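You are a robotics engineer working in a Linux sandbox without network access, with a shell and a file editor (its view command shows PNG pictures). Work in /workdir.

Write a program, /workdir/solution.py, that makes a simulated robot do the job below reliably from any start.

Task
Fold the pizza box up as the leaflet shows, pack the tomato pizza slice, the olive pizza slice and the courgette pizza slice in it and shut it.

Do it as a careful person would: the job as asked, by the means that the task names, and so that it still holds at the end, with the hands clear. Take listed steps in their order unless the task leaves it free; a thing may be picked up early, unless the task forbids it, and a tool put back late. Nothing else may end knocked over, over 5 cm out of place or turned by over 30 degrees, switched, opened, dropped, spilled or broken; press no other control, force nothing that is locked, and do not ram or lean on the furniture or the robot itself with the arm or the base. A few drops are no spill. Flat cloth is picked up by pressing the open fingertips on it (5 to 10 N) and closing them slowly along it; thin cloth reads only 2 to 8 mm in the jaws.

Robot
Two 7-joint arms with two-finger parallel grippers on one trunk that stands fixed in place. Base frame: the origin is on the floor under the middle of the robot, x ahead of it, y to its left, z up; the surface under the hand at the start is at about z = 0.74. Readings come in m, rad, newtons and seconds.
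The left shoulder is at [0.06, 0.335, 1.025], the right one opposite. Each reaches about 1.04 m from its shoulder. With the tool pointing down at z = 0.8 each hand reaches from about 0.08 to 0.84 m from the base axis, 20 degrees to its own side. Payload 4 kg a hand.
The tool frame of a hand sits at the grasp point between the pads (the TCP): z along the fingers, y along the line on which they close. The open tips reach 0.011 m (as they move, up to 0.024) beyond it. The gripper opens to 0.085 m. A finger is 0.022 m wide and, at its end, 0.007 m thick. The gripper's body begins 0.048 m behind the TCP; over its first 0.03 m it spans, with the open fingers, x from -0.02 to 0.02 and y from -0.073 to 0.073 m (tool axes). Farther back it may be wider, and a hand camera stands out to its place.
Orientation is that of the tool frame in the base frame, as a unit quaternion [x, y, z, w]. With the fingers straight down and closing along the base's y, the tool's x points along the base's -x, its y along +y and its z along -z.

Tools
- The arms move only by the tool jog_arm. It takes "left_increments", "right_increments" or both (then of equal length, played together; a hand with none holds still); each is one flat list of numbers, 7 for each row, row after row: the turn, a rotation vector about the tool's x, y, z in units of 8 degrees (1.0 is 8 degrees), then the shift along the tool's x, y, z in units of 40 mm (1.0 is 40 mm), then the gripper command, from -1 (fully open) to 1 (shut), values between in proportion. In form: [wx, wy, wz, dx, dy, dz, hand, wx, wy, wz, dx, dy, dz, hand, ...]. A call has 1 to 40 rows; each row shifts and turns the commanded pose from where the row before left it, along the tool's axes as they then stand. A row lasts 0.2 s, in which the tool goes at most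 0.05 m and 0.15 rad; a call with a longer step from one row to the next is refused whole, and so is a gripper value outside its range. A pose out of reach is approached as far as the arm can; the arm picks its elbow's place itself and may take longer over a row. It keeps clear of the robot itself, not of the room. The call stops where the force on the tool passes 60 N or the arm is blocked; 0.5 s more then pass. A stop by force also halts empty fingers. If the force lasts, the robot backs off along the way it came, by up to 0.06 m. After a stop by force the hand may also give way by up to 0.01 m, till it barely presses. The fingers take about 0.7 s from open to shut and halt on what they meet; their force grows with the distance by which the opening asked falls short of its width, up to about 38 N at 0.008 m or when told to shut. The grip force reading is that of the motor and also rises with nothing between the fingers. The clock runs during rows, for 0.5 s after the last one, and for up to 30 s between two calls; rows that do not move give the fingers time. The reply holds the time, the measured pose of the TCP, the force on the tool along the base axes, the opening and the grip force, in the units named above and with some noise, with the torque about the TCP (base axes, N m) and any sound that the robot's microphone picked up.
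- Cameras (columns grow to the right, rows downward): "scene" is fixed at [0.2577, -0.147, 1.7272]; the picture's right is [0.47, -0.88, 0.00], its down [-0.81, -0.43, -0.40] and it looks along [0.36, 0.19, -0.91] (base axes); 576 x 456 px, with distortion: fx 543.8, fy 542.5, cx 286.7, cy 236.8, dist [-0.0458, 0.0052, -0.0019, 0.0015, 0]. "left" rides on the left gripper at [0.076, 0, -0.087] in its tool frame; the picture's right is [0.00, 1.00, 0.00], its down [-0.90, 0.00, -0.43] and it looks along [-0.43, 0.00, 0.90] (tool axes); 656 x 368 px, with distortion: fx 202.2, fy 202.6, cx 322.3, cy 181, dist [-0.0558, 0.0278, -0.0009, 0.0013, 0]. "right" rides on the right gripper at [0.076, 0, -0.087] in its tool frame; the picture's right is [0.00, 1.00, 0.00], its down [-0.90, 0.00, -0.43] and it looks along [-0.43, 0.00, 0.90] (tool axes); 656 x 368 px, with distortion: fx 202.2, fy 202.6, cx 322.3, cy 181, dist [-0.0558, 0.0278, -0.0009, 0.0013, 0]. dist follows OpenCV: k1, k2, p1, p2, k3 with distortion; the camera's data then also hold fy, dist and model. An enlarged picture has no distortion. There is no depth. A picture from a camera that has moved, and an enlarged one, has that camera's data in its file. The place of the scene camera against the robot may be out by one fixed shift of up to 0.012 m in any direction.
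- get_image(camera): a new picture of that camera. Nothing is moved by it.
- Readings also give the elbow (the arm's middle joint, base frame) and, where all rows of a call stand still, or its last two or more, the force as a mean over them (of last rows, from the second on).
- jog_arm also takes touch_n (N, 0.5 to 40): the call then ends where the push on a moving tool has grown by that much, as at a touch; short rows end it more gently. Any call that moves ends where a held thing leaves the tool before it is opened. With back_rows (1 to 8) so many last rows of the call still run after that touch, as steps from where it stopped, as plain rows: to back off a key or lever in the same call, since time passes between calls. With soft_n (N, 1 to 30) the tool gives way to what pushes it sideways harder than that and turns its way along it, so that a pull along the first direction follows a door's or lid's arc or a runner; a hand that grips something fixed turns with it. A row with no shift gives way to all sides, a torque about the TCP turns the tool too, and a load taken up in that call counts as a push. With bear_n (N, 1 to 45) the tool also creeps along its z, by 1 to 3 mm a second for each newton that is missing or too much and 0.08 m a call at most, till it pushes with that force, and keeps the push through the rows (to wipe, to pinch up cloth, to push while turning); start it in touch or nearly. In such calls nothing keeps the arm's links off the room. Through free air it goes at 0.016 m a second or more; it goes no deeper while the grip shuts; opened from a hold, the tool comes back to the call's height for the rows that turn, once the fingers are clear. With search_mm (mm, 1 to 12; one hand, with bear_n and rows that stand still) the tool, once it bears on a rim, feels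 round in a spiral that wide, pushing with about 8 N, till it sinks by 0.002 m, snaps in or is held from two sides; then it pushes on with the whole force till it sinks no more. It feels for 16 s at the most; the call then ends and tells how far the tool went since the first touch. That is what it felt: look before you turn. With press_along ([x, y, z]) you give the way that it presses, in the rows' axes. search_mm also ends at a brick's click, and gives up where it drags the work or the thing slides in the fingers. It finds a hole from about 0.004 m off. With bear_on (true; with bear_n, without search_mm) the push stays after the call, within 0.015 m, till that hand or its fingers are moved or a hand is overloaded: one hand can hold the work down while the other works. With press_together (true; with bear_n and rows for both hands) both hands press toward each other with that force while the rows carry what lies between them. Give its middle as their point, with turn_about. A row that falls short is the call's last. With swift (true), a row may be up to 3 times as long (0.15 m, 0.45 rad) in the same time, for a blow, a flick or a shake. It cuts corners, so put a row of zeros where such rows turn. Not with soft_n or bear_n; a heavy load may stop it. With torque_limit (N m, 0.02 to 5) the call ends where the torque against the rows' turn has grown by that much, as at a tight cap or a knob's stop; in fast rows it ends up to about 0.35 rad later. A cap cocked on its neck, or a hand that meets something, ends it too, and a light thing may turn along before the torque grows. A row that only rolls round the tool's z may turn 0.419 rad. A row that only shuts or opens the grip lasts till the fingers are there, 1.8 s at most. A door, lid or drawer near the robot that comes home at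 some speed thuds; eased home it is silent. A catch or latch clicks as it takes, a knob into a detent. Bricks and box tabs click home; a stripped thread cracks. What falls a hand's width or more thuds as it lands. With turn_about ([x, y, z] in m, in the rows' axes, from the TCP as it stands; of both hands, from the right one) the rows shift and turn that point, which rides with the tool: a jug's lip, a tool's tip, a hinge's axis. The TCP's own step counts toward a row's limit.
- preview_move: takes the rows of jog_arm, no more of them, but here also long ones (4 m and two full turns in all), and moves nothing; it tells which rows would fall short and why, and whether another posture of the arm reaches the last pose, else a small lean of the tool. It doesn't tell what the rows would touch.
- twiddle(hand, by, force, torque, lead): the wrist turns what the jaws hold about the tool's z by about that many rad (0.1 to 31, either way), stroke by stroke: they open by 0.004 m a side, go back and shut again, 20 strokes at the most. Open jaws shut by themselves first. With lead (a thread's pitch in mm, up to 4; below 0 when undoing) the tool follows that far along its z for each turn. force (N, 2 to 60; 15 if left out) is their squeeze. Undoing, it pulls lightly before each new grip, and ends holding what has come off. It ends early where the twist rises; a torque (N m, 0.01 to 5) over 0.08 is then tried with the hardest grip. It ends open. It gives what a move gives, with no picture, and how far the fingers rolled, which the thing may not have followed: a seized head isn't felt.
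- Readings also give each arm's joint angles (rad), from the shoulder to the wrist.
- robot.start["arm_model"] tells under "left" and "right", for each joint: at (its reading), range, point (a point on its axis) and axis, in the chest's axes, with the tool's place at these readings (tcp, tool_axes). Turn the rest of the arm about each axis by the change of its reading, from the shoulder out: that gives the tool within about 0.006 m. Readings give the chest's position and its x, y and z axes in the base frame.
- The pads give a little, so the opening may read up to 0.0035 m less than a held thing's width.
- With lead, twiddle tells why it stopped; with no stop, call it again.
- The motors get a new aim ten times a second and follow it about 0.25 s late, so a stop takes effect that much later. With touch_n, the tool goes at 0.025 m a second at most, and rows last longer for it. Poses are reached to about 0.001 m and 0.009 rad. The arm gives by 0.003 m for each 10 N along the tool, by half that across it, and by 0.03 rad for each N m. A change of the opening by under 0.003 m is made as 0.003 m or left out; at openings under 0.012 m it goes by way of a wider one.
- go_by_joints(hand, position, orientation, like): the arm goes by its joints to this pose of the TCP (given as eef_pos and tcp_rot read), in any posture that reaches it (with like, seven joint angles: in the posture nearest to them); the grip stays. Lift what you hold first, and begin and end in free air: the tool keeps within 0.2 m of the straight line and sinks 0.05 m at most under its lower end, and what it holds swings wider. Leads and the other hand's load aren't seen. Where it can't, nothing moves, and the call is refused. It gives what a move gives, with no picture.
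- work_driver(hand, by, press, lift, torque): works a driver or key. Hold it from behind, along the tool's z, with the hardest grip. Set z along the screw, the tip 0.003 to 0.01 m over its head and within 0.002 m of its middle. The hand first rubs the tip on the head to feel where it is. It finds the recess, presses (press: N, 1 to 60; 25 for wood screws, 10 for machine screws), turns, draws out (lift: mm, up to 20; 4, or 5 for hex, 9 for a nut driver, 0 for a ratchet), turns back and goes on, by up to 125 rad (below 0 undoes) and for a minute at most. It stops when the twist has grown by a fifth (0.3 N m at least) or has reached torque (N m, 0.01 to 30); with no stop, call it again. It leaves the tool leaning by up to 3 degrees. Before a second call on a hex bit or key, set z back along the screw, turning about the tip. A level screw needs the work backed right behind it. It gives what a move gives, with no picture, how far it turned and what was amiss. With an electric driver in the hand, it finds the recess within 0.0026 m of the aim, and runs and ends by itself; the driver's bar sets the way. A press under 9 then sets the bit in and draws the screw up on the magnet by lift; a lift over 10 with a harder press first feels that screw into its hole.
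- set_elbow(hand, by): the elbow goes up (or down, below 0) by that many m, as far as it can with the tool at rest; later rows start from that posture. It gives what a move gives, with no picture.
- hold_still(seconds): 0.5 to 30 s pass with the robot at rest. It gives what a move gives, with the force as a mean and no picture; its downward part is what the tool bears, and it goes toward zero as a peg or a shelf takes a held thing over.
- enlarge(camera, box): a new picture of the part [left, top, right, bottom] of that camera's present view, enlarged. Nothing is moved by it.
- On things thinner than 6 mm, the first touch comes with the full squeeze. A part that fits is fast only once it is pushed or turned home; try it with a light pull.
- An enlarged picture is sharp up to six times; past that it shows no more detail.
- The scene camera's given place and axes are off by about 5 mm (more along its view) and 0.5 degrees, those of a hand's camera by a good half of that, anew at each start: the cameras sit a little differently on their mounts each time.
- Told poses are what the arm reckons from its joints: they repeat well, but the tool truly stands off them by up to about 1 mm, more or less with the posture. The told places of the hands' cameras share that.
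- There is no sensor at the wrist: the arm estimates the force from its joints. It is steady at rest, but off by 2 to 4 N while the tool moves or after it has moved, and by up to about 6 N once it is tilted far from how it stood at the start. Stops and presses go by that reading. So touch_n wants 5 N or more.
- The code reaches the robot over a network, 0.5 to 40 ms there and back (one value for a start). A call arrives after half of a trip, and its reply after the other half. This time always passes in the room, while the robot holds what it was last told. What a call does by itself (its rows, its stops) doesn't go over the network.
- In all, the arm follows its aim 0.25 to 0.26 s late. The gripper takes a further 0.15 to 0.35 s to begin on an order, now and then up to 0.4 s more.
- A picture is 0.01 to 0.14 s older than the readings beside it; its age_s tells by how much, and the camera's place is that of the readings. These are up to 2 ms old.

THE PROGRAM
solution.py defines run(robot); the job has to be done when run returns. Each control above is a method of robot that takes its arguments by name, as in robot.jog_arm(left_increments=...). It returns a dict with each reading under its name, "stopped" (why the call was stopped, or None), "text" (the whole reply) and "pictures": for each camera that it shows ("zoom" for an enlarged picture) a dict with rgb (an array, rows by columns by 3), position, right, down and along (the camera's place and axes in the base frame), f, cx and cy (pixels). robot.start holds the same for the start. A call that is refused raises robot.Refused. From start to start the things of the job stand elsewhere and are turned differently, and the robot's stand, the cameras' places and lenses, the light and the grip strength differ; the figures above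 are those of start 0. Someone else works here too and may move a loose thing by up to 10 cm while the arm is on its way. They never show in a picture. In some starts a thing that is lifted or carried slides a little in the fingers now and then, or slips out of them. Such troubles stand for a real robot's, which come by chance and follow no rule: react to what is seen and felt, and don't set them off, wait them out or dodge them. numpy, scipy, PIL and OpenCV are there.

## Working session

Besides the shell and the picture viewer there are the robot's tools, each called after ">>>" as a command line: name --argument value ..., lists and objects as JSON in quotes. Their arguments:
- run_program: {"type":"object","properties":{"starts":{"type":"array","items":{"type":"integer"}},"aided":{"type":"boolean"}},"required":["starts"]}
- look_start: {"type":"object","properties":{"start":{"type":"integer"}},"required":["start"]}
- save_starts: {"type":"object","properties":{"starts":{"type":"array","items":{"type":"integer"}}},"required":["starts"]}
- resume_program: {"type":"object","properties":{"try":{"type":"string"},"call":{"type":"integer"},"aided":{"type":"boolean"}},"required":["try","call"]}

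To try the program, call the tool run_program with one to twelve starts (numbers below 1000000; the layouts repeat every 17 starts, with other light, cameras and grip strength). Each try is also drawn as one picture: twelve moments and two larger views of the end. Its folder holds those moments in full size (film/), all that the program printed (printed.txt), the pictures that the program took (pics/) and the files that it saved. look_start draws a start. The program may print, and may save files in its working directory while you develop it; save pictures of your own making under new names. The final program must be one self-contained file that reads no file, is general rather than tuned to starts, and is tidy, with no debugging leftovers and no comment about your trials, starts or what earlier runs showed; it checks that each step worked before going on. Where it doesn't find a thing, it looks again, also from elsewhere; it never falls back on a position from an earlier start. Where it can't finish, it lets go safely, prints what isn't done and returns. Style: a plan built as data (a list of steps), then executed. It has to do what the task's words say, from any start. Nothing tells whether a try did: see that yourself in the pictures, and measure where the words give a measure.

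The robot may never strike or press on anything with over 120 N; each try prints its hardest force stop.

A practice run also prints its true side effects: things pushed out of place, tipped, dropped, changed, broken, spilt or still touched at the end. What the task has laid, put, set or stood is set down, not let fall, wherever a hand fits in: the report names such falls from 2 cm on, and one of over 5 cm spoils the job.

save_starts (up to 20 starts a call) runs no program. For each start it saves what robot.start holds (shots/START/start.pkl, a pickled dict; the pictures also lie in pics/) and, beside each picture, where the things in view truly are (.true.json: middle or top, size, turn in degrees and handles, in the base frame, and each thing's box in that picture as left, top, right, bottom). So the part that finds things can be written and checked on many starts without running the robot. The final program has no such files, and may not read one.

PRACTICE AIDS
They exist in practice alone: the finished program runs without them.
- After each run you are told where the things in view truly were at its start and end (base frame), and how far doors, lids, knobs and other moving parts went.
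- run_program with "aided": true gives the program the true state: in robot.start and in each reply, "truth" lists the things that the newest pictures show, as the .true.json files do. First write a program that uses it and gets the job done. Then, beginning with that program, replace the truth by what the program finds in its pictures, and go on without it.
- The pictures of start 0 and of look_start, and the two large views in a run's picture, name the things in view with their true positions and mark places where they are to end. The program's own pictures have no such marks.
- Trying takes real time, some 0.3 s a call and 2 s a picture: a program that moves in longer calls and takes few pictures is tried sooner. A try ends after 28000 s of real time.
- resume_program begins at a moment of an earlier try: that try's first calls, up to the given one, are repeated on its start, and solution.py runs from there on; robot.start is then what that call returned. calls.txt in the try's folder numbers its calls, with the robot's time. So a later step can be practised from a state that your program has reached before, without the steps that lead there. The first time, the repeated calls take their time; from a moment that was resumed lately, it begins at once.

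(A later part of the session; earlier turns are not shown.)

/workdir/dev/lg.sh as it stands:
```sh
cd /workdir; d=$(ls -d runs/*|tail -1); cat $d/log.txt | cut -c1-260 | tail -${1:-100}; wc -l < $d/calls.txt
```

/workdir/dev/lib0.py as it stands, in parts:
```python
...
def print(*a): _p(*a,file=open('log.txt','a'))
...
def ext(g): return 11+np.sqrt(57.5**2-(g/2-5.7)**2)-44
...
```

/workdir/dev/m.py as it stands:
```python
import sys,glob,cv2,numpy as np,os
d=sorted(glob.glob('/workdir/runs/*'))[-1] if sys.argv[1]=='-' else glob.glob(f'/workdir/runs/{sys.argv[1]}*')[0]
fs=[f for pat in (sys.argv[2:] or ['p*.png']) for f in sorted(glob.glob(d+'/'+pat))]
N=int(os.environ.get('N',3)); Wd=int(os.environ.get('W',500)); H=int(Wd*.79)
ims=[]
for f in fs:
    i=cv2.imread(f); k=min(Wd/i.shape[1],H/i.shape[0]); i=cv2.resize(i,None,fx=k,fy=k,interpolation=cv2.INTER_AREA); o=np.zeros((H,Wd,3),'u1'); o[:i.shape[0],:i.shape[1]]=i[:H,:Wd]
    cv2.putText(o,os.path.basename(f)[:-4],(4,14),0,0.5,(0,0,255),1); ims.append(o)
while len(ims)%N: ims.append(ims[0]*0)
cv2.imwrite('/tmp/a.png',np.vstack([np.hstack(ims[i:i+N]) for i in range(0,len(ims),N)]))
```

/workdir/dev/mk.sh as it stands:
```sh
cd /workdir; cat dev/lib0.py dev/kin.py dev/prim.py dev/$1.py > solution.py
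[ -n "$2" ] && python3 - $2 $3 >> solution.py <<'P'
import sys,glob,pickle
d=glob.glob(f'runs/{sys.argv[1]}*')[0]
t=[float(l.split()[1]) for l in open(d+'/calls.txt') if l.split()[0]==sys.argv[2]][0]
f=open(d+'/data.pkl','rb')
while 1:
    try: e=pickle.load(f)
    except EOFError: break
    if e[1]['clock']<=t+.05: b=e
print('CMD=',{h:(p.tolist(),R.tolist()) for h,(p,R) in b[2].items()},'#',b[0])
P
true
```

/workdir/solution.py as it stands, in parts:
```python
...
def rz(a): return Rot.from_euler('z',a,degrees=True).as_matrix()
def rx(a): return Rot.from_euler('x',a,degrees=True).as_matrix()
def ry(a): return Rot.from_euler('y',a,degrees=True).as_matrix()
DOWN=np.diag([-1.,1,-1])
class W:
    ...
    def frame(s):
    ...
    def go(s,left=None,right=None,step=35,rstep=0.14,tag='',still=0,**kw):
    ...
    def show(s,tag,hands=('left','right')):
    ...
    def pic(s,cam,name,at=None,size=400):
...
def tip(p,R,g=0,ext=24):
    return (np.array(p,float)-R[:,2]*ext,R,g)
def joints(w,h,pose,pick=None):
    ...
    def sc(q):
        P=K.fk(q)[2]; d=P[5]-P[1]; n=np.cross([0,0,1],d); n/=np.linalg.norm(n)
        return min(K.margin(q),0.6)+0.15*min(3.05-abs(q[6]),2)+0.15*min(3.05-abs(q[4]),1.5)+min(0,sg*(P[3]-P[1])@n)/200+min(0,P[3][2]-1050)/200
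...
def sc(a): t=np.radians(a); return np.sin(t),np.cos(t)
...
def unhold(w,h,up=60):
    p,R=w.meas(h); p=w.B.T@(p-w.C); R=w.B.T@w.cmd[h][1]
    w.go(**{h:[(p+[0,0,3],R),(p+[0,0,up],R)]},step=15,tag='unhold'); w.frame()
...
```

```bash
cd /workdir; python3 - <<'P'
import json,glob
seen={}
for f in glob.glob('shots/*/pics/*.true.json'):
    for t in json.load(open(f))['things']:
        seen.setdefault(t['name'],t)
for k,t in seen.items(): print(k,{a:b for a,b in t.items() if a not in('name','box')})
P
N=3 W=500 python3 dev/m.py 019
```

```text
pizza box {'centre': [0.494, 0.223, 0.741], 'size': [0.183, 0.163, 0.003], 'yaw': 25.0, 'tilt': 0, 'foot_top_z': [0.74, 0.743]}
tomato pizza slice {'centre': [0.466, -0.178, 0.762], 'size': [0.1, 0.042, 0.02], 'yaw': -35.0, 'tilt': 0, 'foot_top_z': [0.752, 0.772]}
pizza box inside {'top': [0.493, 0.224, 0.743], 'size': [0.156, 0.126], 'yaw': 25.0}
olive pizza slice {'centre': [0.513, -0.116, 0.762], 'size': [0.1, 0.042, 0.02], 'yaw': -41.0, 'tilt': 0, 'foot_top_z': [0.752, 0.772]}
courgette pizza slice {'centre': [0.561, -0.054, 0.762], 'size': [0.1, 0.042, 0.02], 'yaw': -41.0, 'tilt': 0, 'foot_top_z': [0.752, 0.772]}
pizza box back wall {'centre': [0.449, 0.32, 0.741], 'moves': 'turns', 'axis': [0.91, 0.42, 0.0], 'pivot': [0.46, 0.297, 0.741], 'now': -0.0, 'shut_open': [90.0, 0.0]}
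pizza box front wall {'centre': [0.538, 0.125, 0.741], 'moves': 'turns', 'axis': [-0.91, -0.42, 0.0], 'pivot': [0.528, 0.148, 0.741], 'now': -0.0, 'shut_open': [90.0, 0.0]}
pizza box right side {'centre': [0.6, 0.271, 0.741], 'moves': 'turns', 'axis': [0.42, -0.91, 0.0], 'pivot': [0.577, 0.261, 0.741], 'now': -0.0, 'shut_open': [90.0, 0.0]}
pizza box left side {'centre': [0.387, 0.174, 0.741], 'moves': 'turns', 'axis': [-0.42, 0.91, 0.0], 'pivot': [0.411, 0.185, 0.741], 'now': 0.0, 'shut_open': [90.0, 0.0]}
pizza box wall top {'centre': [0.55, 0.099, 0.741], 'moves': 'turns', 'axis': [-0.91, -0.42, 0.0], 'pivot': [0.549, 0.102, 0.741], 'now': -0.0, 'shut_open': [90.0, 0.0]}
pizza box right back ear {'centre': [0.556, 0.368, 0.741], 'handles': [[0.543, 0.387, 0.741]], 'moves': 'turns', 'axis': [0.91, 0.42, 0.0], 'pivot': [0.568, 0.343, 0.741], 'now': 0.0, 'shut_open': [90.0, 0.0]}
pizza box left back ear {'centre': [0.343, 0.271, 0.741], 'handles': [[0.343, 0.295, 0.741]], 'moves': 'turns', 'axis': [0.91, 0.42, 0.0], 'pivot': [0.354, 0.245, 0.741], 'now': 0.0, 'shut_open': [90.0, 0.0]}
pizza box right front ear {'centre': [0.645, 0.174, 0.741], 'handles': [[0.65, 0.151, 0.741]], 'moves': 'turns', 'axis': [-0.91, -0.42, 0.0], 'pivot': [0.633, 0.201, 0.741], 'now': -0.0, 'shut_open': [90.0, 0.0]}
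pizza box left front ear {'centre': [0.432, 0.076, 0.741], 'handles': [[0.451, 0.06, 0.741]], 'moves': 'turns', 'axis': [-0.91, -0.42, 0.0], 'pivot': [0.419, 0.103, 0.741], 'now': -0.0, 'shut_open': [90.0, 0.0]}
pizza box inner wall {'centre': [0.562, 0.073, 0.741], 'handles': [[0.569, 0.057, 0.741]], 'moves': 'turns', 'axis': [-0.91, -0.42, 0.0], 'pivot': [0.552, 0.096, 0.741], 'now': -0.0, 'shut_open': [90.0, 0.0]}
pizza box lid {'centre': [0.407, 0.413, 0.741], 'moves': 'turns', 'axis': [0.91, 0.42, 0.0], 'pivot': [0.438, 0.343, 0.741], 'now': -0.0, 'shut_open': [90.0, 0.0]}
pizza board {'centre': [0.589, -0.173, 0.746], 'size': [0.15, 0.24, 0.012], 'yaw': 47.0, 'tilt': 0, 'foot_top_z': [0.74, 0.752]}
pizza box left lid wing {'centre': [0.63, 0.408, 0.741], 'handles': [[0.622, 0.425, 0.741]], 'moves': 'turns', 'axis': [0.5, 0.87, 0.0], 'pivot': [0.645, 0.395, 0.741], 'now': 0.0, 'shut_open': [90.0, 0.0]}
pizza box right lid wing {'centre': [0.633, 0.211, 0.741], 'handles': [[0.65, 0.22, 0.741]], 'moves': 'turns', 'axis': [-0.13, -0.99, 0.0], 'pivot': [0.613, 0.21, 0.741], 'now': 0.0, 'shut_open': [90.0, 0.0]}
box leaflet {'centre': [0.798, 0.1, 0.873], 'size': [0.42, 0.193, 0.265], 'yaw': -91.0, 'tilt': 0, 'foot_top_z': [0.74, 1.005]}
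```

View /tmp/a.png

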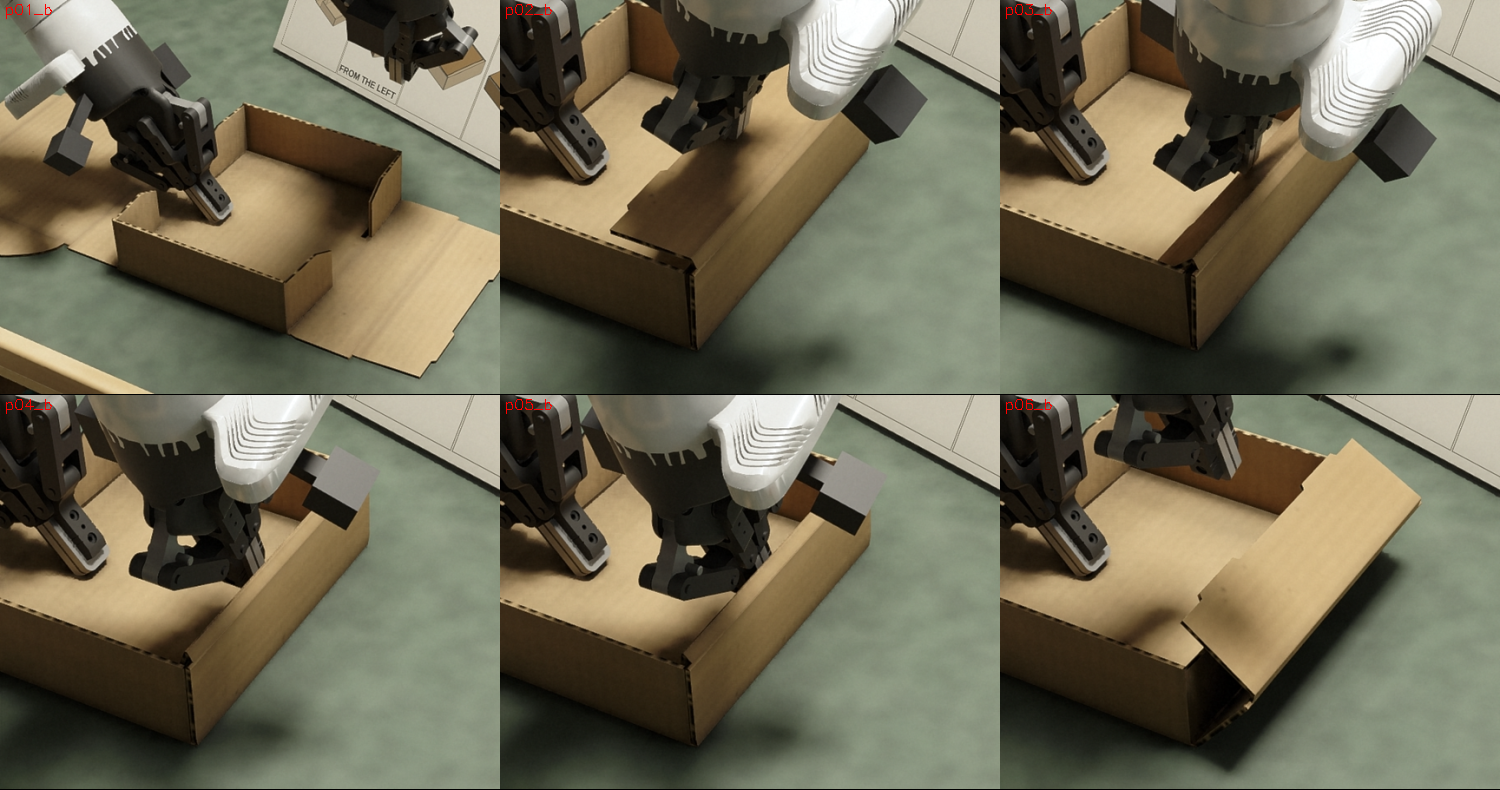

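```bash
cd /workdir; cat > dev/e16.py <<'P'
def snd(w):
    for l in w.last['text'].split('\n'):
        if 'ound' in l or 'lick' in l: print(l)
def run(robot):
    w=W(robot); w.frame()
    p=w.B.T@(w.cmd['left'][0]-w.C); RH=w.B.T@w.cmd['left'][1]
    H=lambda v=(0,0,0):[(p+v,RH,0)]
    def C(y,z,lam):
        R=rx(lam)@ry(-15)@rz(90)@DOWN; s,c=sc(lam)
        return tip([-30,y+11*c-1.8*s,z+11*s+1.8*c],R)
    P=[([(-190,55,20),(-150,58,20),(-125,70,20),(-95,82,20),(-70,83,20),(-57,78,20),(-48,71,20)],0),([(-52,65,20),(-53,58,20),(-53,52,20),(-55,40,20),(-58,32,20)],0),([(-63,26,10),(-69,22,0),(-73,20,0)],4),([(-79,16,-2)],6),([(-80,0,-2)],6),([(-80,-11,-2)],6)]
    for i,(Q,hy) in enumerate(P):
        r=w.go(right=[C(*q) for q in Q],left=H((0,hy,0)),step=8 if i==0 else 4,rstep=.05,tag=f'r{Q[-1]}',still=2); snd(w)
        if r['stopped']: break
    unhold(w,'left',100); w.show('')
    RL=rx(-15)@ry(8)@rz(-90)@DOWN
    joints(w,'left',tip([60,20,130],RL))
    w.go(left=[tip([60,-75,90],RL),tip([60,-75,66],RL)],tag='above',still=2)
    w.pic('scene','b',[0,-70,40],260)
    for z in (55,51,47,43,39,35):
        w.go(left=[tip([60,-75,z],RL)],step=3,tag=f'z{z}',still=2); snd(w)
    w.pic('scene','b',[0,-70,40],260)
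    w.go(left=[tip([60,-75,100],RL)],step=6,tag='up',still=2); snd(w)
    w.go(right=[C(-72,5,0),C(-50,25,0),C(-50,90,0)],step=6,tag='rel',still=2); snd(w)
    w.pic('scene','b',[0,-70,40],260)
P
sh dev/mk.sh e16 019 71; tail -1 solution.py | cut -c1-100
```

```text
CMD= {'left': ([588.6434402133481, 283.28714248080246, 744.5511303278278], [[-0.9999834052902751, -0
```

>>> resume_program --try "019_start11" --call 71 --aided true

```text
start 11: the program ran to its end; ended at 268 s after 21 calls; force stops 0; side effects: none; picture: runs/025_start11/film.png
truly, at the start (base frame, m): pizza box middle [0.589, 0.226, 0.741], turned 0.0 degrees; tomato pizza slice middle [0.524, -0.095, 0.762], turned -154.0 degrees; pizza box inside top [0.589, 0.227, 0.743], turned 0.0 degrees; olive pizza slice middle [0.555, -0.167, 0.762], turned -160.0 degrees; courgette pizza slice middle [0.585, -0.239, 0.762], turned -160.0 degrees; pizza board middle [0.555, -0.167, 0.746], turned -157.0 degrees; pizza box back wall middle [0.589, 0.333, 0.741], turned to -0.0 degrees (shut 90.0, open 0.0); pizza box left back ear middle [0.472, 0.332, 0.741], turned to 0.0 degrees (shut 90.0, open 0.0); pizza box left side middle [0.472, 0.225, 0.741], turned to 0.0 degrees (shut 90.0, open 0.0); pizza box lid middle [0.588, 0.435, 0.741], turned to 0.0 degrees (shut 90.0, open 0.0); pizza box left lid wing middle [0.482, 0.438, 0.741], turned to 0.0 degrees (shut 90.0, open 0.0); pizza box right back ear middle [0.706, 0.333, 0.741], turned to 0.0 degrees (shut 90.0, open 0.0); pizza box right side middle [0.706, 0.226, 0.741], turned to 0.0 degrees (shut 90.0, open 0.0); pizza box right lid wing middle [0.695, 0.439, 0.741], turned to 0.0 degrees (shut 90.0, open 0.0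); pizza box front wall middle [0.59, 0.118, 0.741], turned to -0.0 degrees (shut 90.0, open 0.0); pizza box left front ear middle [0.473, 0.118, 0.741], turned to -0.0 degrees (shut 90.0, open 0.0)
truly, at the end (base frame, m): pizza box middle [0.595, 0.195, 0.742], turned 3.0 degrees; tomato pizza slice middle [0.524, -0.095, 0.762], turned -154.0 degrees; pizza box inside top [0.595, 0.197, 0.743], turned 3.0 degrees; pizza box left side middle [0.503, 0.191, 0.767], turned to 89.3 degrees (shut 90.0, open 0.0); pizza box right front ear middle [0.661, 0.118, 0.768], turned to 86.2 degrees (shut 90.0, open 0.0); pizza box inner wall middle [0.599, 0.106, 0.797], turned to 71.8 degrees (shut 90.0, open 0.0); pizza box right side middle [0.687, 0.2, 0.767], turned to 88.5 degrees (shut 90.0, open 0.0); pizza box left front ear middle [0.536, 0.113, 0.767], turned to 86.8 degrees (shut 90.0, open 0.0); pizza box wall top middle [0.6, 0.082, 0.785], turned to 37.1 degrees (shut 90.0, open 0.0); pizza box left back ear middle [0.527, 0.273, 0.767], turned to 84.4 degrees (shut 90.0, open 0.0); pizza box front wall middle [0.599, 0.098, 0.762], turned to 52.2 degrees (shut 90.0, open 0.0); pizza box right back ear middle [0.654, 0.277, 0.768], turned to 88.1 degrees (shut 90.0, open 0.0); pizza box back wall middle [0.59, 0.302, 0.742], turned to -0.0 degrees (shut 90.0, open 0.0); box leaflet middle [0.877, 0.151, 0.873], turned -106.0 degrees; pizza box lid middle [0.585, 0.404, 0.741], turned to 0.0 degrees (shut 90.0, open 0.0); pizza box left lid wing middle [0.478, 0.402, 0.742], turned to 0.1 degrees (shut 90.0, open 0.0)
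truly, parts that move: pizza box back wall turns from 90 (shut) to 0 (open) degrees: -0 at the start, -0 to -0 on the way, -0 at the end; pizza box left back ear turns from 90 (shut) to 0 (open) degrees: 0 at the start, 0 to 84.7 on the way, 84.4 at the end; pizza box left side turns from 90 (shut) to 0 (open) degrees: 0 at the start, 0 to 89.6 on the way, 89.3 at the end; pizza box lid turns from 90 (shut) to 0 (open) degrees: 0 at the start, 0 to 0 on the way, 0 at the end; pizza box left lid wing turns from 90 (shut) to 0 (open) degrees: 0 at the start, 0 to 0.1 on the way, 0.1 at the end; pizza box right back ear turns from 90 (shut) to 0 (open) degrees: 0 at the start, 0 to 88.3 on the way, 88.1 at the end; pizza box right side turns from 90 (shut) to 0 (open) degrees: 0 at the start, 0 to 88.8 on the way, 88.5 at the end; pizza box right lid wing turns from 90 (shut) to 0 (open) degrees: 0 at the start, 0 to 0.1 on the way, 0.1 at the end
```

```bash
cd /workdir; sh dev/lg.sh; N=3 W=500 python3 dev/m.py -
```

```text
228 r(-48, 71, 20) l: e4.1,-1.1,19.5 r1.0 F0.3,0.6,32.2 r: e0.7,-0.9,1.4 F0.2,-1.9,1.4  | fw=90.5 iw=41.1 lbe=84.7 lfe=90.1 ls=89.0 rbe=88.3 rfe=90.1 rs=87.1 wt=25.7 box=593,227,1.0,0
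231 r(-58, 32, 20) l: e4.1,-1.1,19.5 r1.0 F0.4,0.4,32.1 r: e-0.7,1.6,3.6 F-1.4,2.1,3.3  | fw=86.8 iw=109.1 lfe=89.4 rfe=89.3 rs=87.2 wt=27.5
234 r(-73, 20, 0) l: e4.1,-5.0,19.5 r1.4 F0.7,-4.7,31.6 r: e-1.4,6.4,3.9 r1.1 F2.5,7.8,4.1  | fw=90.5 iw=129.2 lfe=89.9 ls=89.1 rfe=89.8 rs=88.3 wt=33.4
236 r(-79, 16, -2) l: e4.1,-6.9,19.4 r1.7 F1.6,-7.8,31.4 r: e-1.6,8.5,6.0 r1.5 F2.2,12.9,6.3  | fw=90.6 iw=126.9 lfe=90.0 ls=89.4 rfe=89.9 rs=88.6 wt=43.4
237 r(-80, 0, -2) l: e4.1,-6.9,19.4 r1.7 F1.6,-7.9,31.3 r: e-2.8,7.7,4.5 r0.7 F0.7,12.3,4.4  | iw=122.4 ls=89.6 rfe=90.0 rs=88.8 wt=54.6
239 r(-80, -11, -2) l: e4.0,-6.9,19.5 r1.7 F2.0,-7.7,30.9 r: e-3.1,8.0,12.9 r0.8 F-1.9,6.7,16.2  | fw=90.5 iw=121.6 rfe=89.9 wt=55.4
241 unhold l: e-0.3,0.2,-0.1 F0.8,1.3,0.1  | iw=121.4 wt=55.5
241  l: e-0.3,0.2,-0.1 F0.8,1.3,0.1 r: e-3.0,8.0,12.8 r0.8 F-2.9,5.5,16.8  | 
250 joints l: e0.4,-0.1,0.0 F1.2,0.1,-1.1  | iw=121.2 ls=89.5 wt=55.7 box=593,226,1.0,0
252 above l: e-0.0,-0.1,-0.5 F1.0,0.1,-0.1  | 
254 z55 l: e0.5,0.4,1.4 F0.9,1.6,2.4  | iw=121.1
255 z51 l: e0.5,0.4,5.1 F-1.0,2.2,6.7  | iw=121.0 lfe=89.9 wt=55.9
256 z47 l: e0.6,0.4,8.9 F-3.3,3.0,12.6  | iw=120.7 wt=56.2
258 z43 l: e0.7,0.3,12.7 F-5.3,4.0,18.5  | fw=90.4 iw=120.3 wt=56.7
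259 z39 l: e0.7,0.3,16.5 F-7.4,5.0,24.1  | iw=119.1 ls=89.4 wt=58.0
260 z35 l: e1.0,0.8,19.5 r0.8 F-9.4,5.9,28.8  | fw=89.8 iw=108.0 lfe=89.6 rfe=89.6 wt=69.8
263 up l: e1.0,0.3,0.5 F0.7,0.2,-0.5  | iw=109.2 ls=89.3 wt=68.5 box=594,226,1.0,0
268 rel r: e0.6,-0.1,-0.1 F0.1,1.8,-0.6  | fw=52.2 iw=71.8 lbe=84.4 lfe=86.8 rfe=86.2 rs=88.5 wt=37.1 box=595,195,3.0,0
92
```

```bash
cd /workdir; tail -22 runs/025*/calls.txt; cat > dev/e17.py <<'P'
def snd(w):
    for l in w.last['text'].split('\n'):
        if 'ound' in l or 'lick' in l: print(l)
def run(robot):
    w=W(robot); w.frame()
    def C(y,z,lam):
        R=rx(lam)@ry(-15)@rz(90)@DOWN; s,c=sc(lam)
        return tip([-30,y+11*c-1.8*s,z+11*s+1.8*c],R)
    RL=rx(-15)@ry(8)@rz(-90)@DOWN
    for z in (32,29,26,23):
        w.go(left=[tip([60,-75,z],RL)],step=3,tag=f'z{z}',still=2); snd(w)
    w.pic('scene','b',[0,-70,40],260)
    for y in (-77,-74,-71):
        w.go(right=[C(y,-11,-2)],step=3,tag=f'y{y}',still=2); snd(w)
    w.go(right=[C(-70,5,0),C(-62,8,0)],step=3,tag='rel',still=2); snd(w)
    w.pic('scene','b',[0,-70,40],260)
    w.go(left=[tip([60,-75,100],RL)],step=6,tag='up',still=2); snd(w)
    w.pic('scene','b',[0,-70,40],260)
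P
```

```text
71 221.0 s go_by_joints
72 227.7 s jog_arm
73 231.2 s jog_arm
74 234.2 s jog_arm
75 235.5 s jog_arm
76 237.4 s jog_arm
77 238.9 s jog_arm
78 241.2 s jog_arm
79 250.2 s go_by_joints
80 251.9 s jog_arm
81 251.9 s get_image
82 252.0 s enlarge
83 253.7 s jog_arm
84 255.0 s jog_arm
85 256.3 s jog_arm
86 257.6 s jog_arm
87 258.9 s jog_arm
88 260.2 s jog_arm
89 260.2 s enlarge
90 263.4 s jog_arm
91 268.1 s jog_arm
92 268.1 s enlarge
```

```bash
cd /workdir; sh dev/mk.sh e17 025 88
```

```text
(no output)
```

>>> resume_program --try "025_start11" --call 88 --aided true

```text
start 11: the program ran to its end; ended at 275 s after 13 calls; force stops 0; side effects: none; picture: runs/026_start11/film.png
truly, at the start (base frame, m): pizza box middle [0.589, 0.226, 0.741], turned 0.0 degrees; tomato pizza slice middle [0.524, -0.095, 0.762], turned -154.0 degrees; pizza box inside top [0.589, 0.227, 0.743], turned 0.0 degrees; olive pizza slice middle [0.555, -0.167, 0.762], turned -160.0 degrees; courgette pizza slice middle [0.585, -0.239, 0.762], turned -160.0 degrees; pizza board middle [0.555, -0.167, 0.746], turned -157.0 degrees; pizza box back wall middle [0.589, 0.333, 0.741], turned to -0.0 degrees (shut 90.0, open 0.0); pizza box left back ear middle [0.472, 0.332, 0.741], turned to 0.0 degrees (shut 90.0, open 0.0); pizza box left side middle [0.472, 0.225, 0.741], turned to 0.0 degrees (shut 90.0, open 0.0); pizza box lid middle [0.588, 0.435, 0.741], turned to 0.0 degrees (shut 90.0, open 0.0); pizza box left lid wing middle [0.482, 0.438, 0.741], turned to 0.0 degrees (shut 90.0, open 0.0); pizza box right back ear middle [0.706, 0.333, 0.741], turned to 0.0 degrees (shut 90.0, open 0.0); pizza box right side middle [0.706, 0.226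, 0.741], turned to 0.0 degrees (shut 90.0, open 0.0); pizza box right lid wing middle [0.695, 0.439, 0.741], turned to 0.0 degrees (shut 90.0, open 0.0); pizza box front wall middle [0.59, 0.118, 0.741], turned to -0.0 degrees (shut 90.0, open 0.0); pizza box left front ear middle [0.473, 0.118, 0.741], turned to -0.0 degrees (shut 90.0, open 0.0)
truly, at the end (base frame, m): pizza box middle [0.596, 0.204, 0.742], turned 2.0 degrees; tomato pizza slice middle [0.524, -0.095, 0.762], turned -154.0 degrees; pizza box inside top [0.596, 0.206, 0.743], turned 2.0 degrees; pizza box left front ear middle [0.537, 0.122, 0.767], turned to 86.8 degrees (shut 90.0, open 0.0); pizza box left side middle [0.505, 0.2, 0.767], turned to 89.3 degrees (shut 90.0, open 0.0); pizza box inner wall middle [0.6, 0.116, 0.796], turned to 71.9 degrees (shut 90.0, open 0.0); pizza box front wall middle [0.6, 0.107, 0.762], turned to 52.2 degrees (shut 90.0, open 0.0); pizza box wall top middle [0.601, 0.091, 0.785], turned to 39.9 degrees (shut 90.0, open 0.0); pizza box right front ear middle [0.662, 0.126, 0.768], turned to 86.2 degrees (shut 90.0, open 0.0); pizza box right side middle [0.688, 0.207, 0.767], turned to 88.5 degrees (shut 90.0, open 0.0); pizza box left back ear middle [0.53, 0.282, 0.767], turned to 84.5 degrees (shut 90.0, open 0.0); pizza box back wall middle [0.592, 0.311, 0.742], turned to -0.0 degrees (shut 90.0, open 0.0); box leaflet middle [0.877, 0.151, 0.873], turned -106.0 degrees; pizza box lid middle [0.588, 0.413, 0.741], turned to 0.0 degrees (shut 90.0, open 0.0); pizza box left lid wing middle [0.482, 0.412, 0.742], turned to 0.1 degrees (shut 90.0, open 0.0); pizza box right lid wing middle [0.695, 0.42, 0.742], turned to 0.1 degrees (shut 90.0, open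 0.0)
truly, parts that move: pizza box back wall turns from 90 (shut) to 0 (open) degrees: -0 at the start, -1.5 to -0 on the way, -0 at the end; pizza box left back ear turns from 90 (shut) to 0 (open) degrees: 0 at the start, 0 to 84.7 on the way, 84.5 at the end; pizza box left side turns from 90 (shut) to 0 (open) degrees: 0 at the start, 0 to 89.6 on the way, 89.3 at the end; pizza box lid turns from 90 (shut) to 0 (open) degrees: 0 at the start, -0.5 to 0.1 on the way, 0 at the end; pizza box left lid wing turns from 90 (shut) to 0 (open) degrees: 0 at the start, 0 to 0.1 on the way, 0.1 at the end; pizza box right back ear turns from 90 (shut) to 0 (open) degrees: 0 at the start, 0 to 88.3 on the way, 88.3 at the end; pizza box right side turns from 90 (shut) to 0 (open) degrees: 0 at the start, 0 to 88.8 on the way, 88.5 at the end; pizza box right lid wing turns from 90 (shut) to 0 (open) degrees: 0 at the start, 0 to 0.1 on the way, 0.1 at the end
```

```bash
cd /workdir; sh dev/lg.sh; N=3 W=500 python3 dev/m.py -
```

```text
262 z32 l: e0.8,1.0,22.3 r0.8 F-11.8,7.4,33.4  | fw=89.7 iw=107.9 lbe=84.7 lfe=89.6 ls=89.4 rbe=88.3 rfe=89.6 rs=88.8 wt=69.8 box=594,226,1.0,0
263 z29 l: e0.9,0.9,25.2 r1.0 F-13.6,8.0,37.8  | iw=107.8 ls=89.3 wt=69.9
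264 z26 l: e1.2,0.8,28.3 r1.0 F-15.3,8.7,42.1  | iw=107.7 wt=70.0
265 z23 l: e1.3,0.7,31.2 r1.2 F-15.2,8.6,45.9  | 
266 y-77 r: e-1.7,4.8,12.6 r0.8 F-2.1,1.5,16.8  | iw=107.6 wt=70.1
267 y-74 r: e-1.4,2.1,12.6 F-5.2,-4.8,18.4  | 
268 y-71 r: e-0.4,0.0,12.6 F-4.0,-7.9,17.0  | box=595,226,1.0,0
271 rel r: e0.6,-0.5,0.5 F-1.4,0.7,-0.5  | bw=-1.5 iw=107.5 l=-0.5 box=596,225,1.0,3
275 up l: e1.1,0.4,0.0 F0.8,-0.4,-0.5  | bw=0 fw=52.2 iw=71.9 lbe=84.5 lfe=86.8 l=0 rfe=86.2 rs=88.5 wt=39.9 box=596,204,2.0,0
101
```

```bash
cd /workdir
cat > dev/e17.py <<'P'
def snd(w):
    for l in w.last['text'].split('\n'):
        if 'ound' in l or 'lick' in l: print(l)
def run(robot):
    w=W(robot); w.frame()
    def C(y,z,lam):
        R=rx(lam)@ry(-15)@rz(90)@DOWN; s,c=sc(lam)
        return tip([-30,y+11*c-1.8*s,z+11*s+1.8*c],R)
    RL=rx(-15)@ry(8)@rz(-90)@DOWN
    for y,z in ((-80,0),(-80,5),(-83,5),(-86,5),(-89,5)):
        w.go(right=[C(y,z,-2)],step=3,tag=f'y{y}',still=2); snd(w)
    for z in (32,28,24):
        w.go(left=[tip([60,-75,z],RL)],step=3,tag=f'z{z}',still=2); snd(w)
    w.pic('scene','b',[0,-70,40],260)
    for y in (-80,-74):
        w.go(right=[C(y,5,-2)],step=3,tag=f'y{y}',still=2); snd(w)
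    w.go(right=[C(-70,5,0),C(-62,8,0)],step=3,tag='rel',still=2); snd(w)
    w.pic('scene','b',[0,-70,40],260)
    w.go(left=[tip([60,-75,100],RL)],step=6,tag='up',still=2); snd(w)
    w.pic('scene','b',[0,-70,40],260)
P
sh dev/mk.sh e17 025 88
```

```text
(no output)
```

>>> resume_program --try "025_start11" --call 88 --aided true

```text
start 11: the program ran to its end; ended at 279 s after 16 calls; force stops 0; side effects: none; picture: runs/027_start11/film.png
truly, at the start (base frame, m): pizza box middle [0.589, 0.226, 0.741], turned 0.0 degrees; tomato pizza slice middle [0.524, -0.095, 0.762], turned -154.0 degrees; pizza box inside top [0.589, 0.227, 0.743], turned 0.0 degrees; olive pizza slice middle [0.555, -0.167, 0.762], turned -160.0 degrees; courgette pizza slice middle [0.585, -0.239, 0.762], turned -160.0 degrees; pizza board middle [0.555, -0.167, 0.746], turned -157.0 degrees; pizza box back wall middle [0.589, 0.333, 0.741], turned to -0.0 degrees (shut 90.0, open 0.0); pizza box left back ear middle [0.472, 0.332, 0.741], turned to 0.0 degrees (shut 90.0, open 0.0); pizza box left side middle [0.472, 0.225, 0.741], turned to 0.0 degrees (shut 90.0, open 0.0); pizza box lid middle [0.588, 0.435, 0.741], turned to 0.0 degrees (shut 90.0, open 0.0); pizza box left lid wing middle [0.482, 0.438, 0.741], turned to 0.0 degrees (shut 90.0, open 0.0); pizza box right back ear middle [0.706, 0.333, 0.741], turned to 0.0 degrees (shut 90.0, open 0.0); pizza box right side middle [0.706, 0.226, 0.741], turned to 0.0 degrees (shut 90.0, open 0.0); pizza box right lid wing middle [0.695, 0.439, 0.741], turned to 0.0 degrees (shut 90.0, open 0.0); pizza box front wall middle [0.59, 0.118, 0.741], turned to -0.0 degrees (shut 90.0, open 0.0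); pizza box left front ear middle [0.473, 0.118, 0.741], turned to -0.0 degrees (shut 90.0, open 0.0)
truly, at the end (base frame, m): pizza box middle [0.588, 0.207, 0.742], turned 9.0 degrees; tomato pizza slice middle [0.524, -0.095, 0.762], turned -154.0 degrees; pizza box inside top [0.588, 0.209, 0.743], turned 9.0 degrees; courgette pizza slice middle [0.585, -0.239, 0.762], turned -160.0 degrees; pizza box left front ear middle [0.539, 0.119, 0.767], turned to 86.9 degrees (shut 90.0, open 0.0); pizza box left side middle [0.497, 0.193, 0.767], turned to 89.4 degrees (shut 90.0, open 0.0); pizza box inner wall middle [0.602, 0.12, 0.795], turned to 71.9 degrees (shut 90.0, open 0.0); pizza box front wall middle [0.603, 0.111, 0.762], turned to 52.2 degrees (shut 90.0, open 0.0); pizza box wall top middle [0.606, 0.096, 0.785], turned to 40.3 degrees (shut 90.0, open 0.0); pizza box right front ear middle [0.663, 0.138, 0.768], turned to 86.2 degrees (shut 90.0, open 0.0); pizza box left back ear middle [0.513, 0.277, 0.767], turned to 84.6 degrees (shut 90.0, open 0.0); pizza box right side middle [0.679, 0.222, 0.767], turned to 88.5 degrees (shut 90.0, open 0.0); pizza box back wall middle [0.571, 0.313, 0.742], turned to -0.0 degrees (shut 90.0, open 0.0); pizza box right back ear middle [0.638, 0.296, 0.768], turned to 88.3 degrees (shut 90.0, open 0.0); box leaflet middle [0.877, 0.151, 0.873], turned -106.0 degrees; pizza box lid middle [0.555, 0.414, 0.741], turned to 0.0 degrees (shut 90.0, open 0.0)
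truly, parts that move: pizza box back wall turns from 90 (shut) to 0 (open) degrees: -0 at the start, -0.6 to -0 on the way, -0 at the end; pizza box left back ear turns from 90 (shut) to 0 (open) degrees: 0 at the start, 0 to 84.7 on the way, 84.6 at the end; pizza box left side turns from 90 (shut) to 0 (open) degrees: 0 at the start, 0 to 89.4 on the way, 89.4 at the end; pizza box lid turns from 90 (shut) to 0 (open) degrees: 0 at the start, 0 to 0.3 on the way, 0 at the end; pizza box left lid wing turns from 90 (shut) to 0 (open) degrees: 0 at the start, 0 to 0.1 on the way, 0.1 at the end; pizza box right back ear turns from 90 (shut) to 0 (open) degrees: 0 at the start, 0 to 88.3 on the way, 88.3 at the end; pizza box right side turns from 90 (shut) to 0 (open) degrees: 0 at the start, 0 to 88.8 on the way, 88.5 at the end; pizza box right lid wing turns from 90 (shut) to 0 (open) degrees: 0 at the start, 0 to 0 on the way, 0 at the end
```

```bash
cd /workdir; sh dev/lg.sh; N=3 W=500 python3 dev/m.py -
```

```text
262 y-80 r: e-2.0,3.4,2.1 F-0.5,2.1,3.8  | fw=89.8 iw=108.0 lbe=84.7 ls=89.4 rbe=88.3 rfe=89.6 rs=88.8 wt=69.8 box=592,222,3.0,0
263 y-80 r: e0.4,0.0,0.1 F-0.7,1.6,-1.5  | bw=-0.6 iw=107.9 wt=69.9 box=590,219,5.0,0
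264 y-83 r: e0.9,0.4,0.3 F1.3,3.3,0.2  | box=589,218,6.0,0
266 y-86 r: e1.0,0.7,0.3 F0.3,4.4,0.8  | bw=0 box=588,215,7.0,0
267 y-89 r: e0.6,0.1,0.4 F-0.3,2.5,-0.9  | box=586,212,9.0,0
268 z32 l: e3.4,-2.4,22.3 r1.3 F-7.6,3.6,32.2  | 
269 z28 l: e3.6,-2.4,26.2 r1.5 F-8.6,3.2,36.0  | iw=107.8
271 z24 l: e3.9,-2.5,30.1 r1.6 F-10.5,4.0,41.7  | iw=107.7 wt=70.0 box=587,212,9.0,0
272 y-80 r: e0.2,-0.3,0.5 F-0.2,1.2,-0.6  | iw=107.6 lfe=89.6
274 y-74 r: e0.5,-0.3,0.1 F-0.2,0.0,-0.1  | fw=89.7
276 rel r: e0.7,-0.4,0.4 F2.7,-0.2,-1.3  | iw=107.5 box=588,212,9.0,0
279 up l: e1.1,0.3,-0.8 F1.6,1.0,-0.6  | fw=52.2 iw=71.9 lbe=84.6 lfe=86.9 rfe=86.2 rs=88.5 wt=40.3 box=588,207,9.0,0
104
```

```bash
cd /workdir; tail -8 runs/027*/calls.txt; cat > dev/e18.py <<'P'
def snd(w):
    for l in w.last['text'].split('\n'):
        if 'ound' in l or 'lick' in l: print(l)
def run(robot):
    w=W(robot); w.frame()
    R0=w.B.T@w.cmd['right'][1]
    w.go(right=[tip([-30,-45,110],R0)],tag='up')
    R=ry(-15)@DOWN
    G=lambda z,g,y=-78.2:(np.array([-30,y,z])-R[:,2]*ext(10),R,g)
    w.go(right=[G(110,40)],tag='turn',still=2)
    w.go(right=[G(9,40)],step=15,tag='down',still=2)
    w.pic('scene','b',[0,-70,40],260)
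    for g in (20,15,12,9,5,0):
        w.go(right=[G(9,g)],tag=f'g{g}',still=3); snd(w)
    w.pic('scene','b',[0,-70,40],260)
    w.go(right=[G(9,40)],tag='open',still=4); snd(w)
    w.go(right=[G(110,40)],tag='up',still=2); snd(w)
    unhold(w,'left',60); snd(w)
    w.pic('scene','b',[0,-70,40],260)
P
```

```text
97 270.6 s get_image
98 270.7 s enlarge
99 272.4 s jog_arm
100 273.7 s jog_arm
101 275.6 s jog_arm
102 275.6 s enlarge
103 279.1 s jog_arm
104 279.1 s enlarge
```

```bash
cd /workdir; sh dev/mk.sh e18 027 101; tail -1 solution.py | rev | cut -c1-20 | rev
```

```text
bash: rev: command not found
bash: rev: command not found
```

>>> resume_program --try "027_start11" --call 101 --aided true

```text
start 11: the program ran to its end; ended at 297 s after 16 calls; force stops 0; side effects: none; picture: runs/028_start11/film.png
truly, at the start (base frame, m): pizza box middle [0.589, 0.226, 0.741], turned 0.0 degrees; tomato pizza slice middle [0.524, -0.095, 0.762], turned -154.0 degrees; pizza box inside top [0.589, 0.227, 0.743], turned 0.0 degrees; olive pizza slice middle [0.555, -0.167, 0.762], turned -160.0 degrees; courgette pizza slice middle [0.585, -0.239, 0.762], turned -160.0 degrees; pizza board middle [0.555, -0.167, 0.746], turned -157.0 degrees; pizza box back wall middle [0.589, 0.333, 0.741], turned to -0.0 degrees (shut 90.0, open 0.0); pizza box left back ear middle [0.472, 0.332, 0.741], turned to 0.0 degrees (shut 90.0, open 0.0); pizza box left side middle [0.472, 0.225, 0.741], turned to 0.0 degrees (shut 90.0, open 0.0); pizza box lid middle [0.588, 0.435, 0.741], turned to 0.0 degrees (shut 90.0, open 0.0); pizza box left lid wing middle [0.482, 0.438, 0.741], turned to 0.0 degrees (shut 90.0, open 0.0); pizza box right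 back ear middle [0.706, 0.333, 0.741], turned to 0.0 degrees (shut 90.0, open 0.0); pizza box right side middle [0.706, 0.226, 0.741], turned to 0.0 degrees (shut 90.0, open 0.0); pizza box right lid wing middle [0.695, 0.439, 0.741], turned to 0.0 degrees (shut 90.0, open 0.0); pizza box front wall middle [0.59, 0.118, 0.741], turned to -0.0 degrees (shut 90.0, open 0.0); pizza box left front ear middle [0.473, 0.118, 0.741], turned to -0.0 degrees (shut 90.0, open 0.0)
truly, at the end (base frame, m): pizza box middle [0.589, 0.211, 0.742], turned 9.0 degrees; tomato pizza slice middle [0.524, -0.095, 0.762], turned -154.0 degrees; pizza box inside top [0.589, 0.213, 0.743], turned 9.0 degrees; olive pizza slice middle [0.555, -0.167, 0.762], turned -160.0 degrees; courgette pizza slice middle [0.585, -0.239, 0.762], turned -160.0 degrees; pizza box inner wall middle [0.603, 0.123, 0.796], turned to 71.9 degrees (shut 90.0, open 0.0); pizza box wall top middle [0.607, 0.099, 0.785], turned to 39.9 degrees (shut 90.0, open 0.0); pizza box left front ear middle [0.54, 0.122, 0.767], turned to 86.9 degrees (shut 90.0, open 0.0); pizza box right front ear middle [0.664, 0.142, 0.768], turned to 86.2 degrees (shut 90.0, open 0.0); pizza box front wall middle [0.605, 0.115, 0.762], turned to 52.2 degrees (shut 90.0, open 0.0); pizza box right side middle [0.68, 0.225, 0.767], turned to 88.5 degrees (shut 90.0, open 0.0); pizza box left side middle [0.498, 0.196, 0.767], turned to 89.4 degrees (shut 90.0, open 0.0); pizza box right back ear middle [0.639, 0.299, 0.768], turned to 88.3 degrees (shut 90.0, open 0.0); pizza box left back ear middle [0.514, 0.281, 0.767], turned to 84.7 degrees (shut 90.0, open 0.0); box leaflet middle [0.877, 0.151, 0.873], turned -106.0 degrees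; pizza box back wall middle [0.572, 0.317, 0.742], turned to -0.2 degrees (shut 90.0, open 0.0)
truly, parts that move: pizza box back wall turns from 90 (shut) to 0 (open) degrees: -0 at the start, -0.6 to -0 on the way, -0.2 at the end; pizza box left back ear turns from 90 (shut) to 0 (open) degrees: 0 at the start, 0 to 84.7 on the way, 84.7 at the end; pizza box left side turns from 90 (shut) to 0 (open) degrees: 0 at the start, 0 to 89.4 on the way, 89.4 at the end; pizza box lid turns from 90 (shut) to 0 (open) degrees: 0 at the start, 0 to 0.3 on the way, 0.2 at the end; pizza box left lid wing turns from 90 (shut) to 0 (open) degrees: 0 at the start, 0 to 0.1 on the way, 0.1 at the end; pizza box right back ear turns from 90 (shut) to 0 (open) degrees: 0 at the start, 0 to 88.3 on the way, 88.3 at the end; pizza box right side turns from 90 (shut) to 0 (open) degrees: 0 at the start, 0 to 88.8 on the way, 88.5 at the end; pizza box right lid wing turns from 90 (shut) to 0 (open) degrees: 0 at the start, 0 to 0.1 on the way, 0.1 at the end
```

```bash
cd /workdir; sh dev/lg.sh; N=3 W=500 python3 dev/m.py -
```

```text
277 up r: e0.2,-0.6,0.6 F-0.2,2.0,0.7  | fw=89.7 iw=107.5 lbe=84.7 ls=89.4 rbe=88.3 rfe=89.6 rs=88.8 wt=70.0 box=588,212,9.0,0
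280 turn r: e0.3,-0.8,0.8 F-0.4,1.5,-0.2 o40.0/0.1  | iw=107.4
282 down r: e0.4,-1.0,0.5 F-0.0,1.1,-0.1 o40.0/0.1  | iw=107.3
284 g20 r: e0.6,-0.6,0.2 F0.3,1.2,0.2 o20.0/0.1  | lfe=89.6 box=589,212,9.0,0
286 g15 r: e0.4,-0.8,0.7 F-0.7,-0.6,-0.2 o14.8/0.0  | iw=107.2
287 g12 r: e0.8,-0.1,0.7 F0.5,1.0,-1.0 o12.5/1.1  | 
288 g9 r: e0.4,-0.3,0.4 F0.1,2.5,-0.9 o11.6/5.3  | wt=70.1 box=589,211,9.0,0
290 g5 r: e0.6,-0.8,0.4 F-2.2,1.5,-1.3 o11.3/12.8  | iw=107.5 wt=70.0
291 g0 r: e0.7,-1.0,0.4 F-2.4,1.0,-1.2 o11.3/12.1  | fw=89.8 iw=107.8
294 open r: e0.5,-0.7,0.8 F-1.4,1.0,0.3 o40.3/0.0  | wt=69.9
295 up r: e0.4,-0.2,0.9 F-0.9,0.6,-0.3 o40.3/0.0  | 
297 unhold l: e1.6,-0.2,-0.1 F1.6,-0.2,-0.8  | fw=52.2 iw=71.9 lfe=86.9 rfe=86.2 rs=88.5 wt=39.9
117
```

View /tmp/a.png

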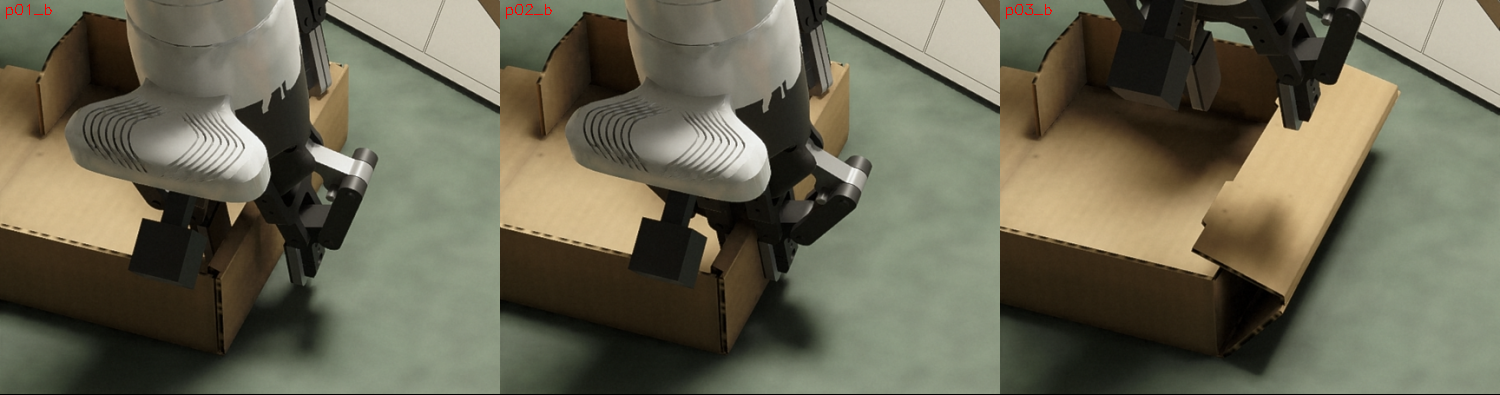

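```bash
cd /workdir; tail -17 runs/028*/calls.txt; grep -h " o[0-9]" runs/01[0-5]*/log.txt | grep -o "o[0-9.]*/[0-9.]*" | sort | uniq | tr '\n' ' '; cat > dev/e18.py <<'P'
def snd(w):
    for l in w.last['text'].split('\n'):
        if 'ound' in l or 'lick' in l: print(l)
def run(robot):
    w=W(robot); w.frame(); w.g['right']=0
    print(robot.start['text'][:1500])
    R=ry(-15)@DOWN
    G=lambda z,g,y=-78.2:(np.array([-30,y,z])-R[:,2]*ext(10),R,g)
    RL=w.B.T@w.cmd['left'][1]; p=w.B.T@(w.cmd['left'][0]-w.C)
    for dz in (8,16,24,32,24,16,8,0):
        w.go(left=[(p+[0,0,dz],RL)],right=[G(9,0)],step=4,tag=f'dz{dz}',still=3); snd(w)
    w.go(right=[G(9,15)],tag='open',still=4); snd(w)
    w.go(right=[G(9,40)],tag='open',still=4); snd(w)
    w.go(right=[G(110,40)],tag='up',still=2); snd(w)
    unhold(w,'left',60); snd(w)
    w.pic('scene','b',[0,-70,40],260)
P
```

```text
101 275.6 s jog_arm
102 276.7 s jog_arm
103 279.8 s jog_arm
104 282.1 s jog_arm
105 282.1 s get_image
106 282.1 s enlarge
107 284.1 s jog_arm
108 285.8 s jog_arm
109 287.1 s jog_arm
110 288.4 s jog_arm
111 290.1 s jog_arm
112 291.4 s jog_arm
113 291.4 s enlarge
114 293.5 s jog_arm
115 295.0 s jog_arm
116 296.9 s jog_arm
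117 296.9 s enlarge
o11.6/0.8 o11.6/1.2 o12.8/0.1 o13.3/0.5 o13.6/1.1 o44.4/0.1 o44.7/0.0 o46.1/0.9 o46.7/1.9 o46.7/2.1 o48.1/1.9 o48.7/2.2 o49.6/2.2 o49.9/3.1 o50.8/5.3 o53.9/2.5 o58.3/4.1 o59.7/0.0 o59.7/0.1 o60.0/0.0 o60.0/0.1 o60.0/0.3 o60.3/0.0 o60.3/0.1 o60.3/0.2 o60.3/0.3 o60.3/0.8 o60.9/0.0 
```

```bash
cd /workdir; sh dev/mk.sh e18 028 112
```

```text
(no output)
```

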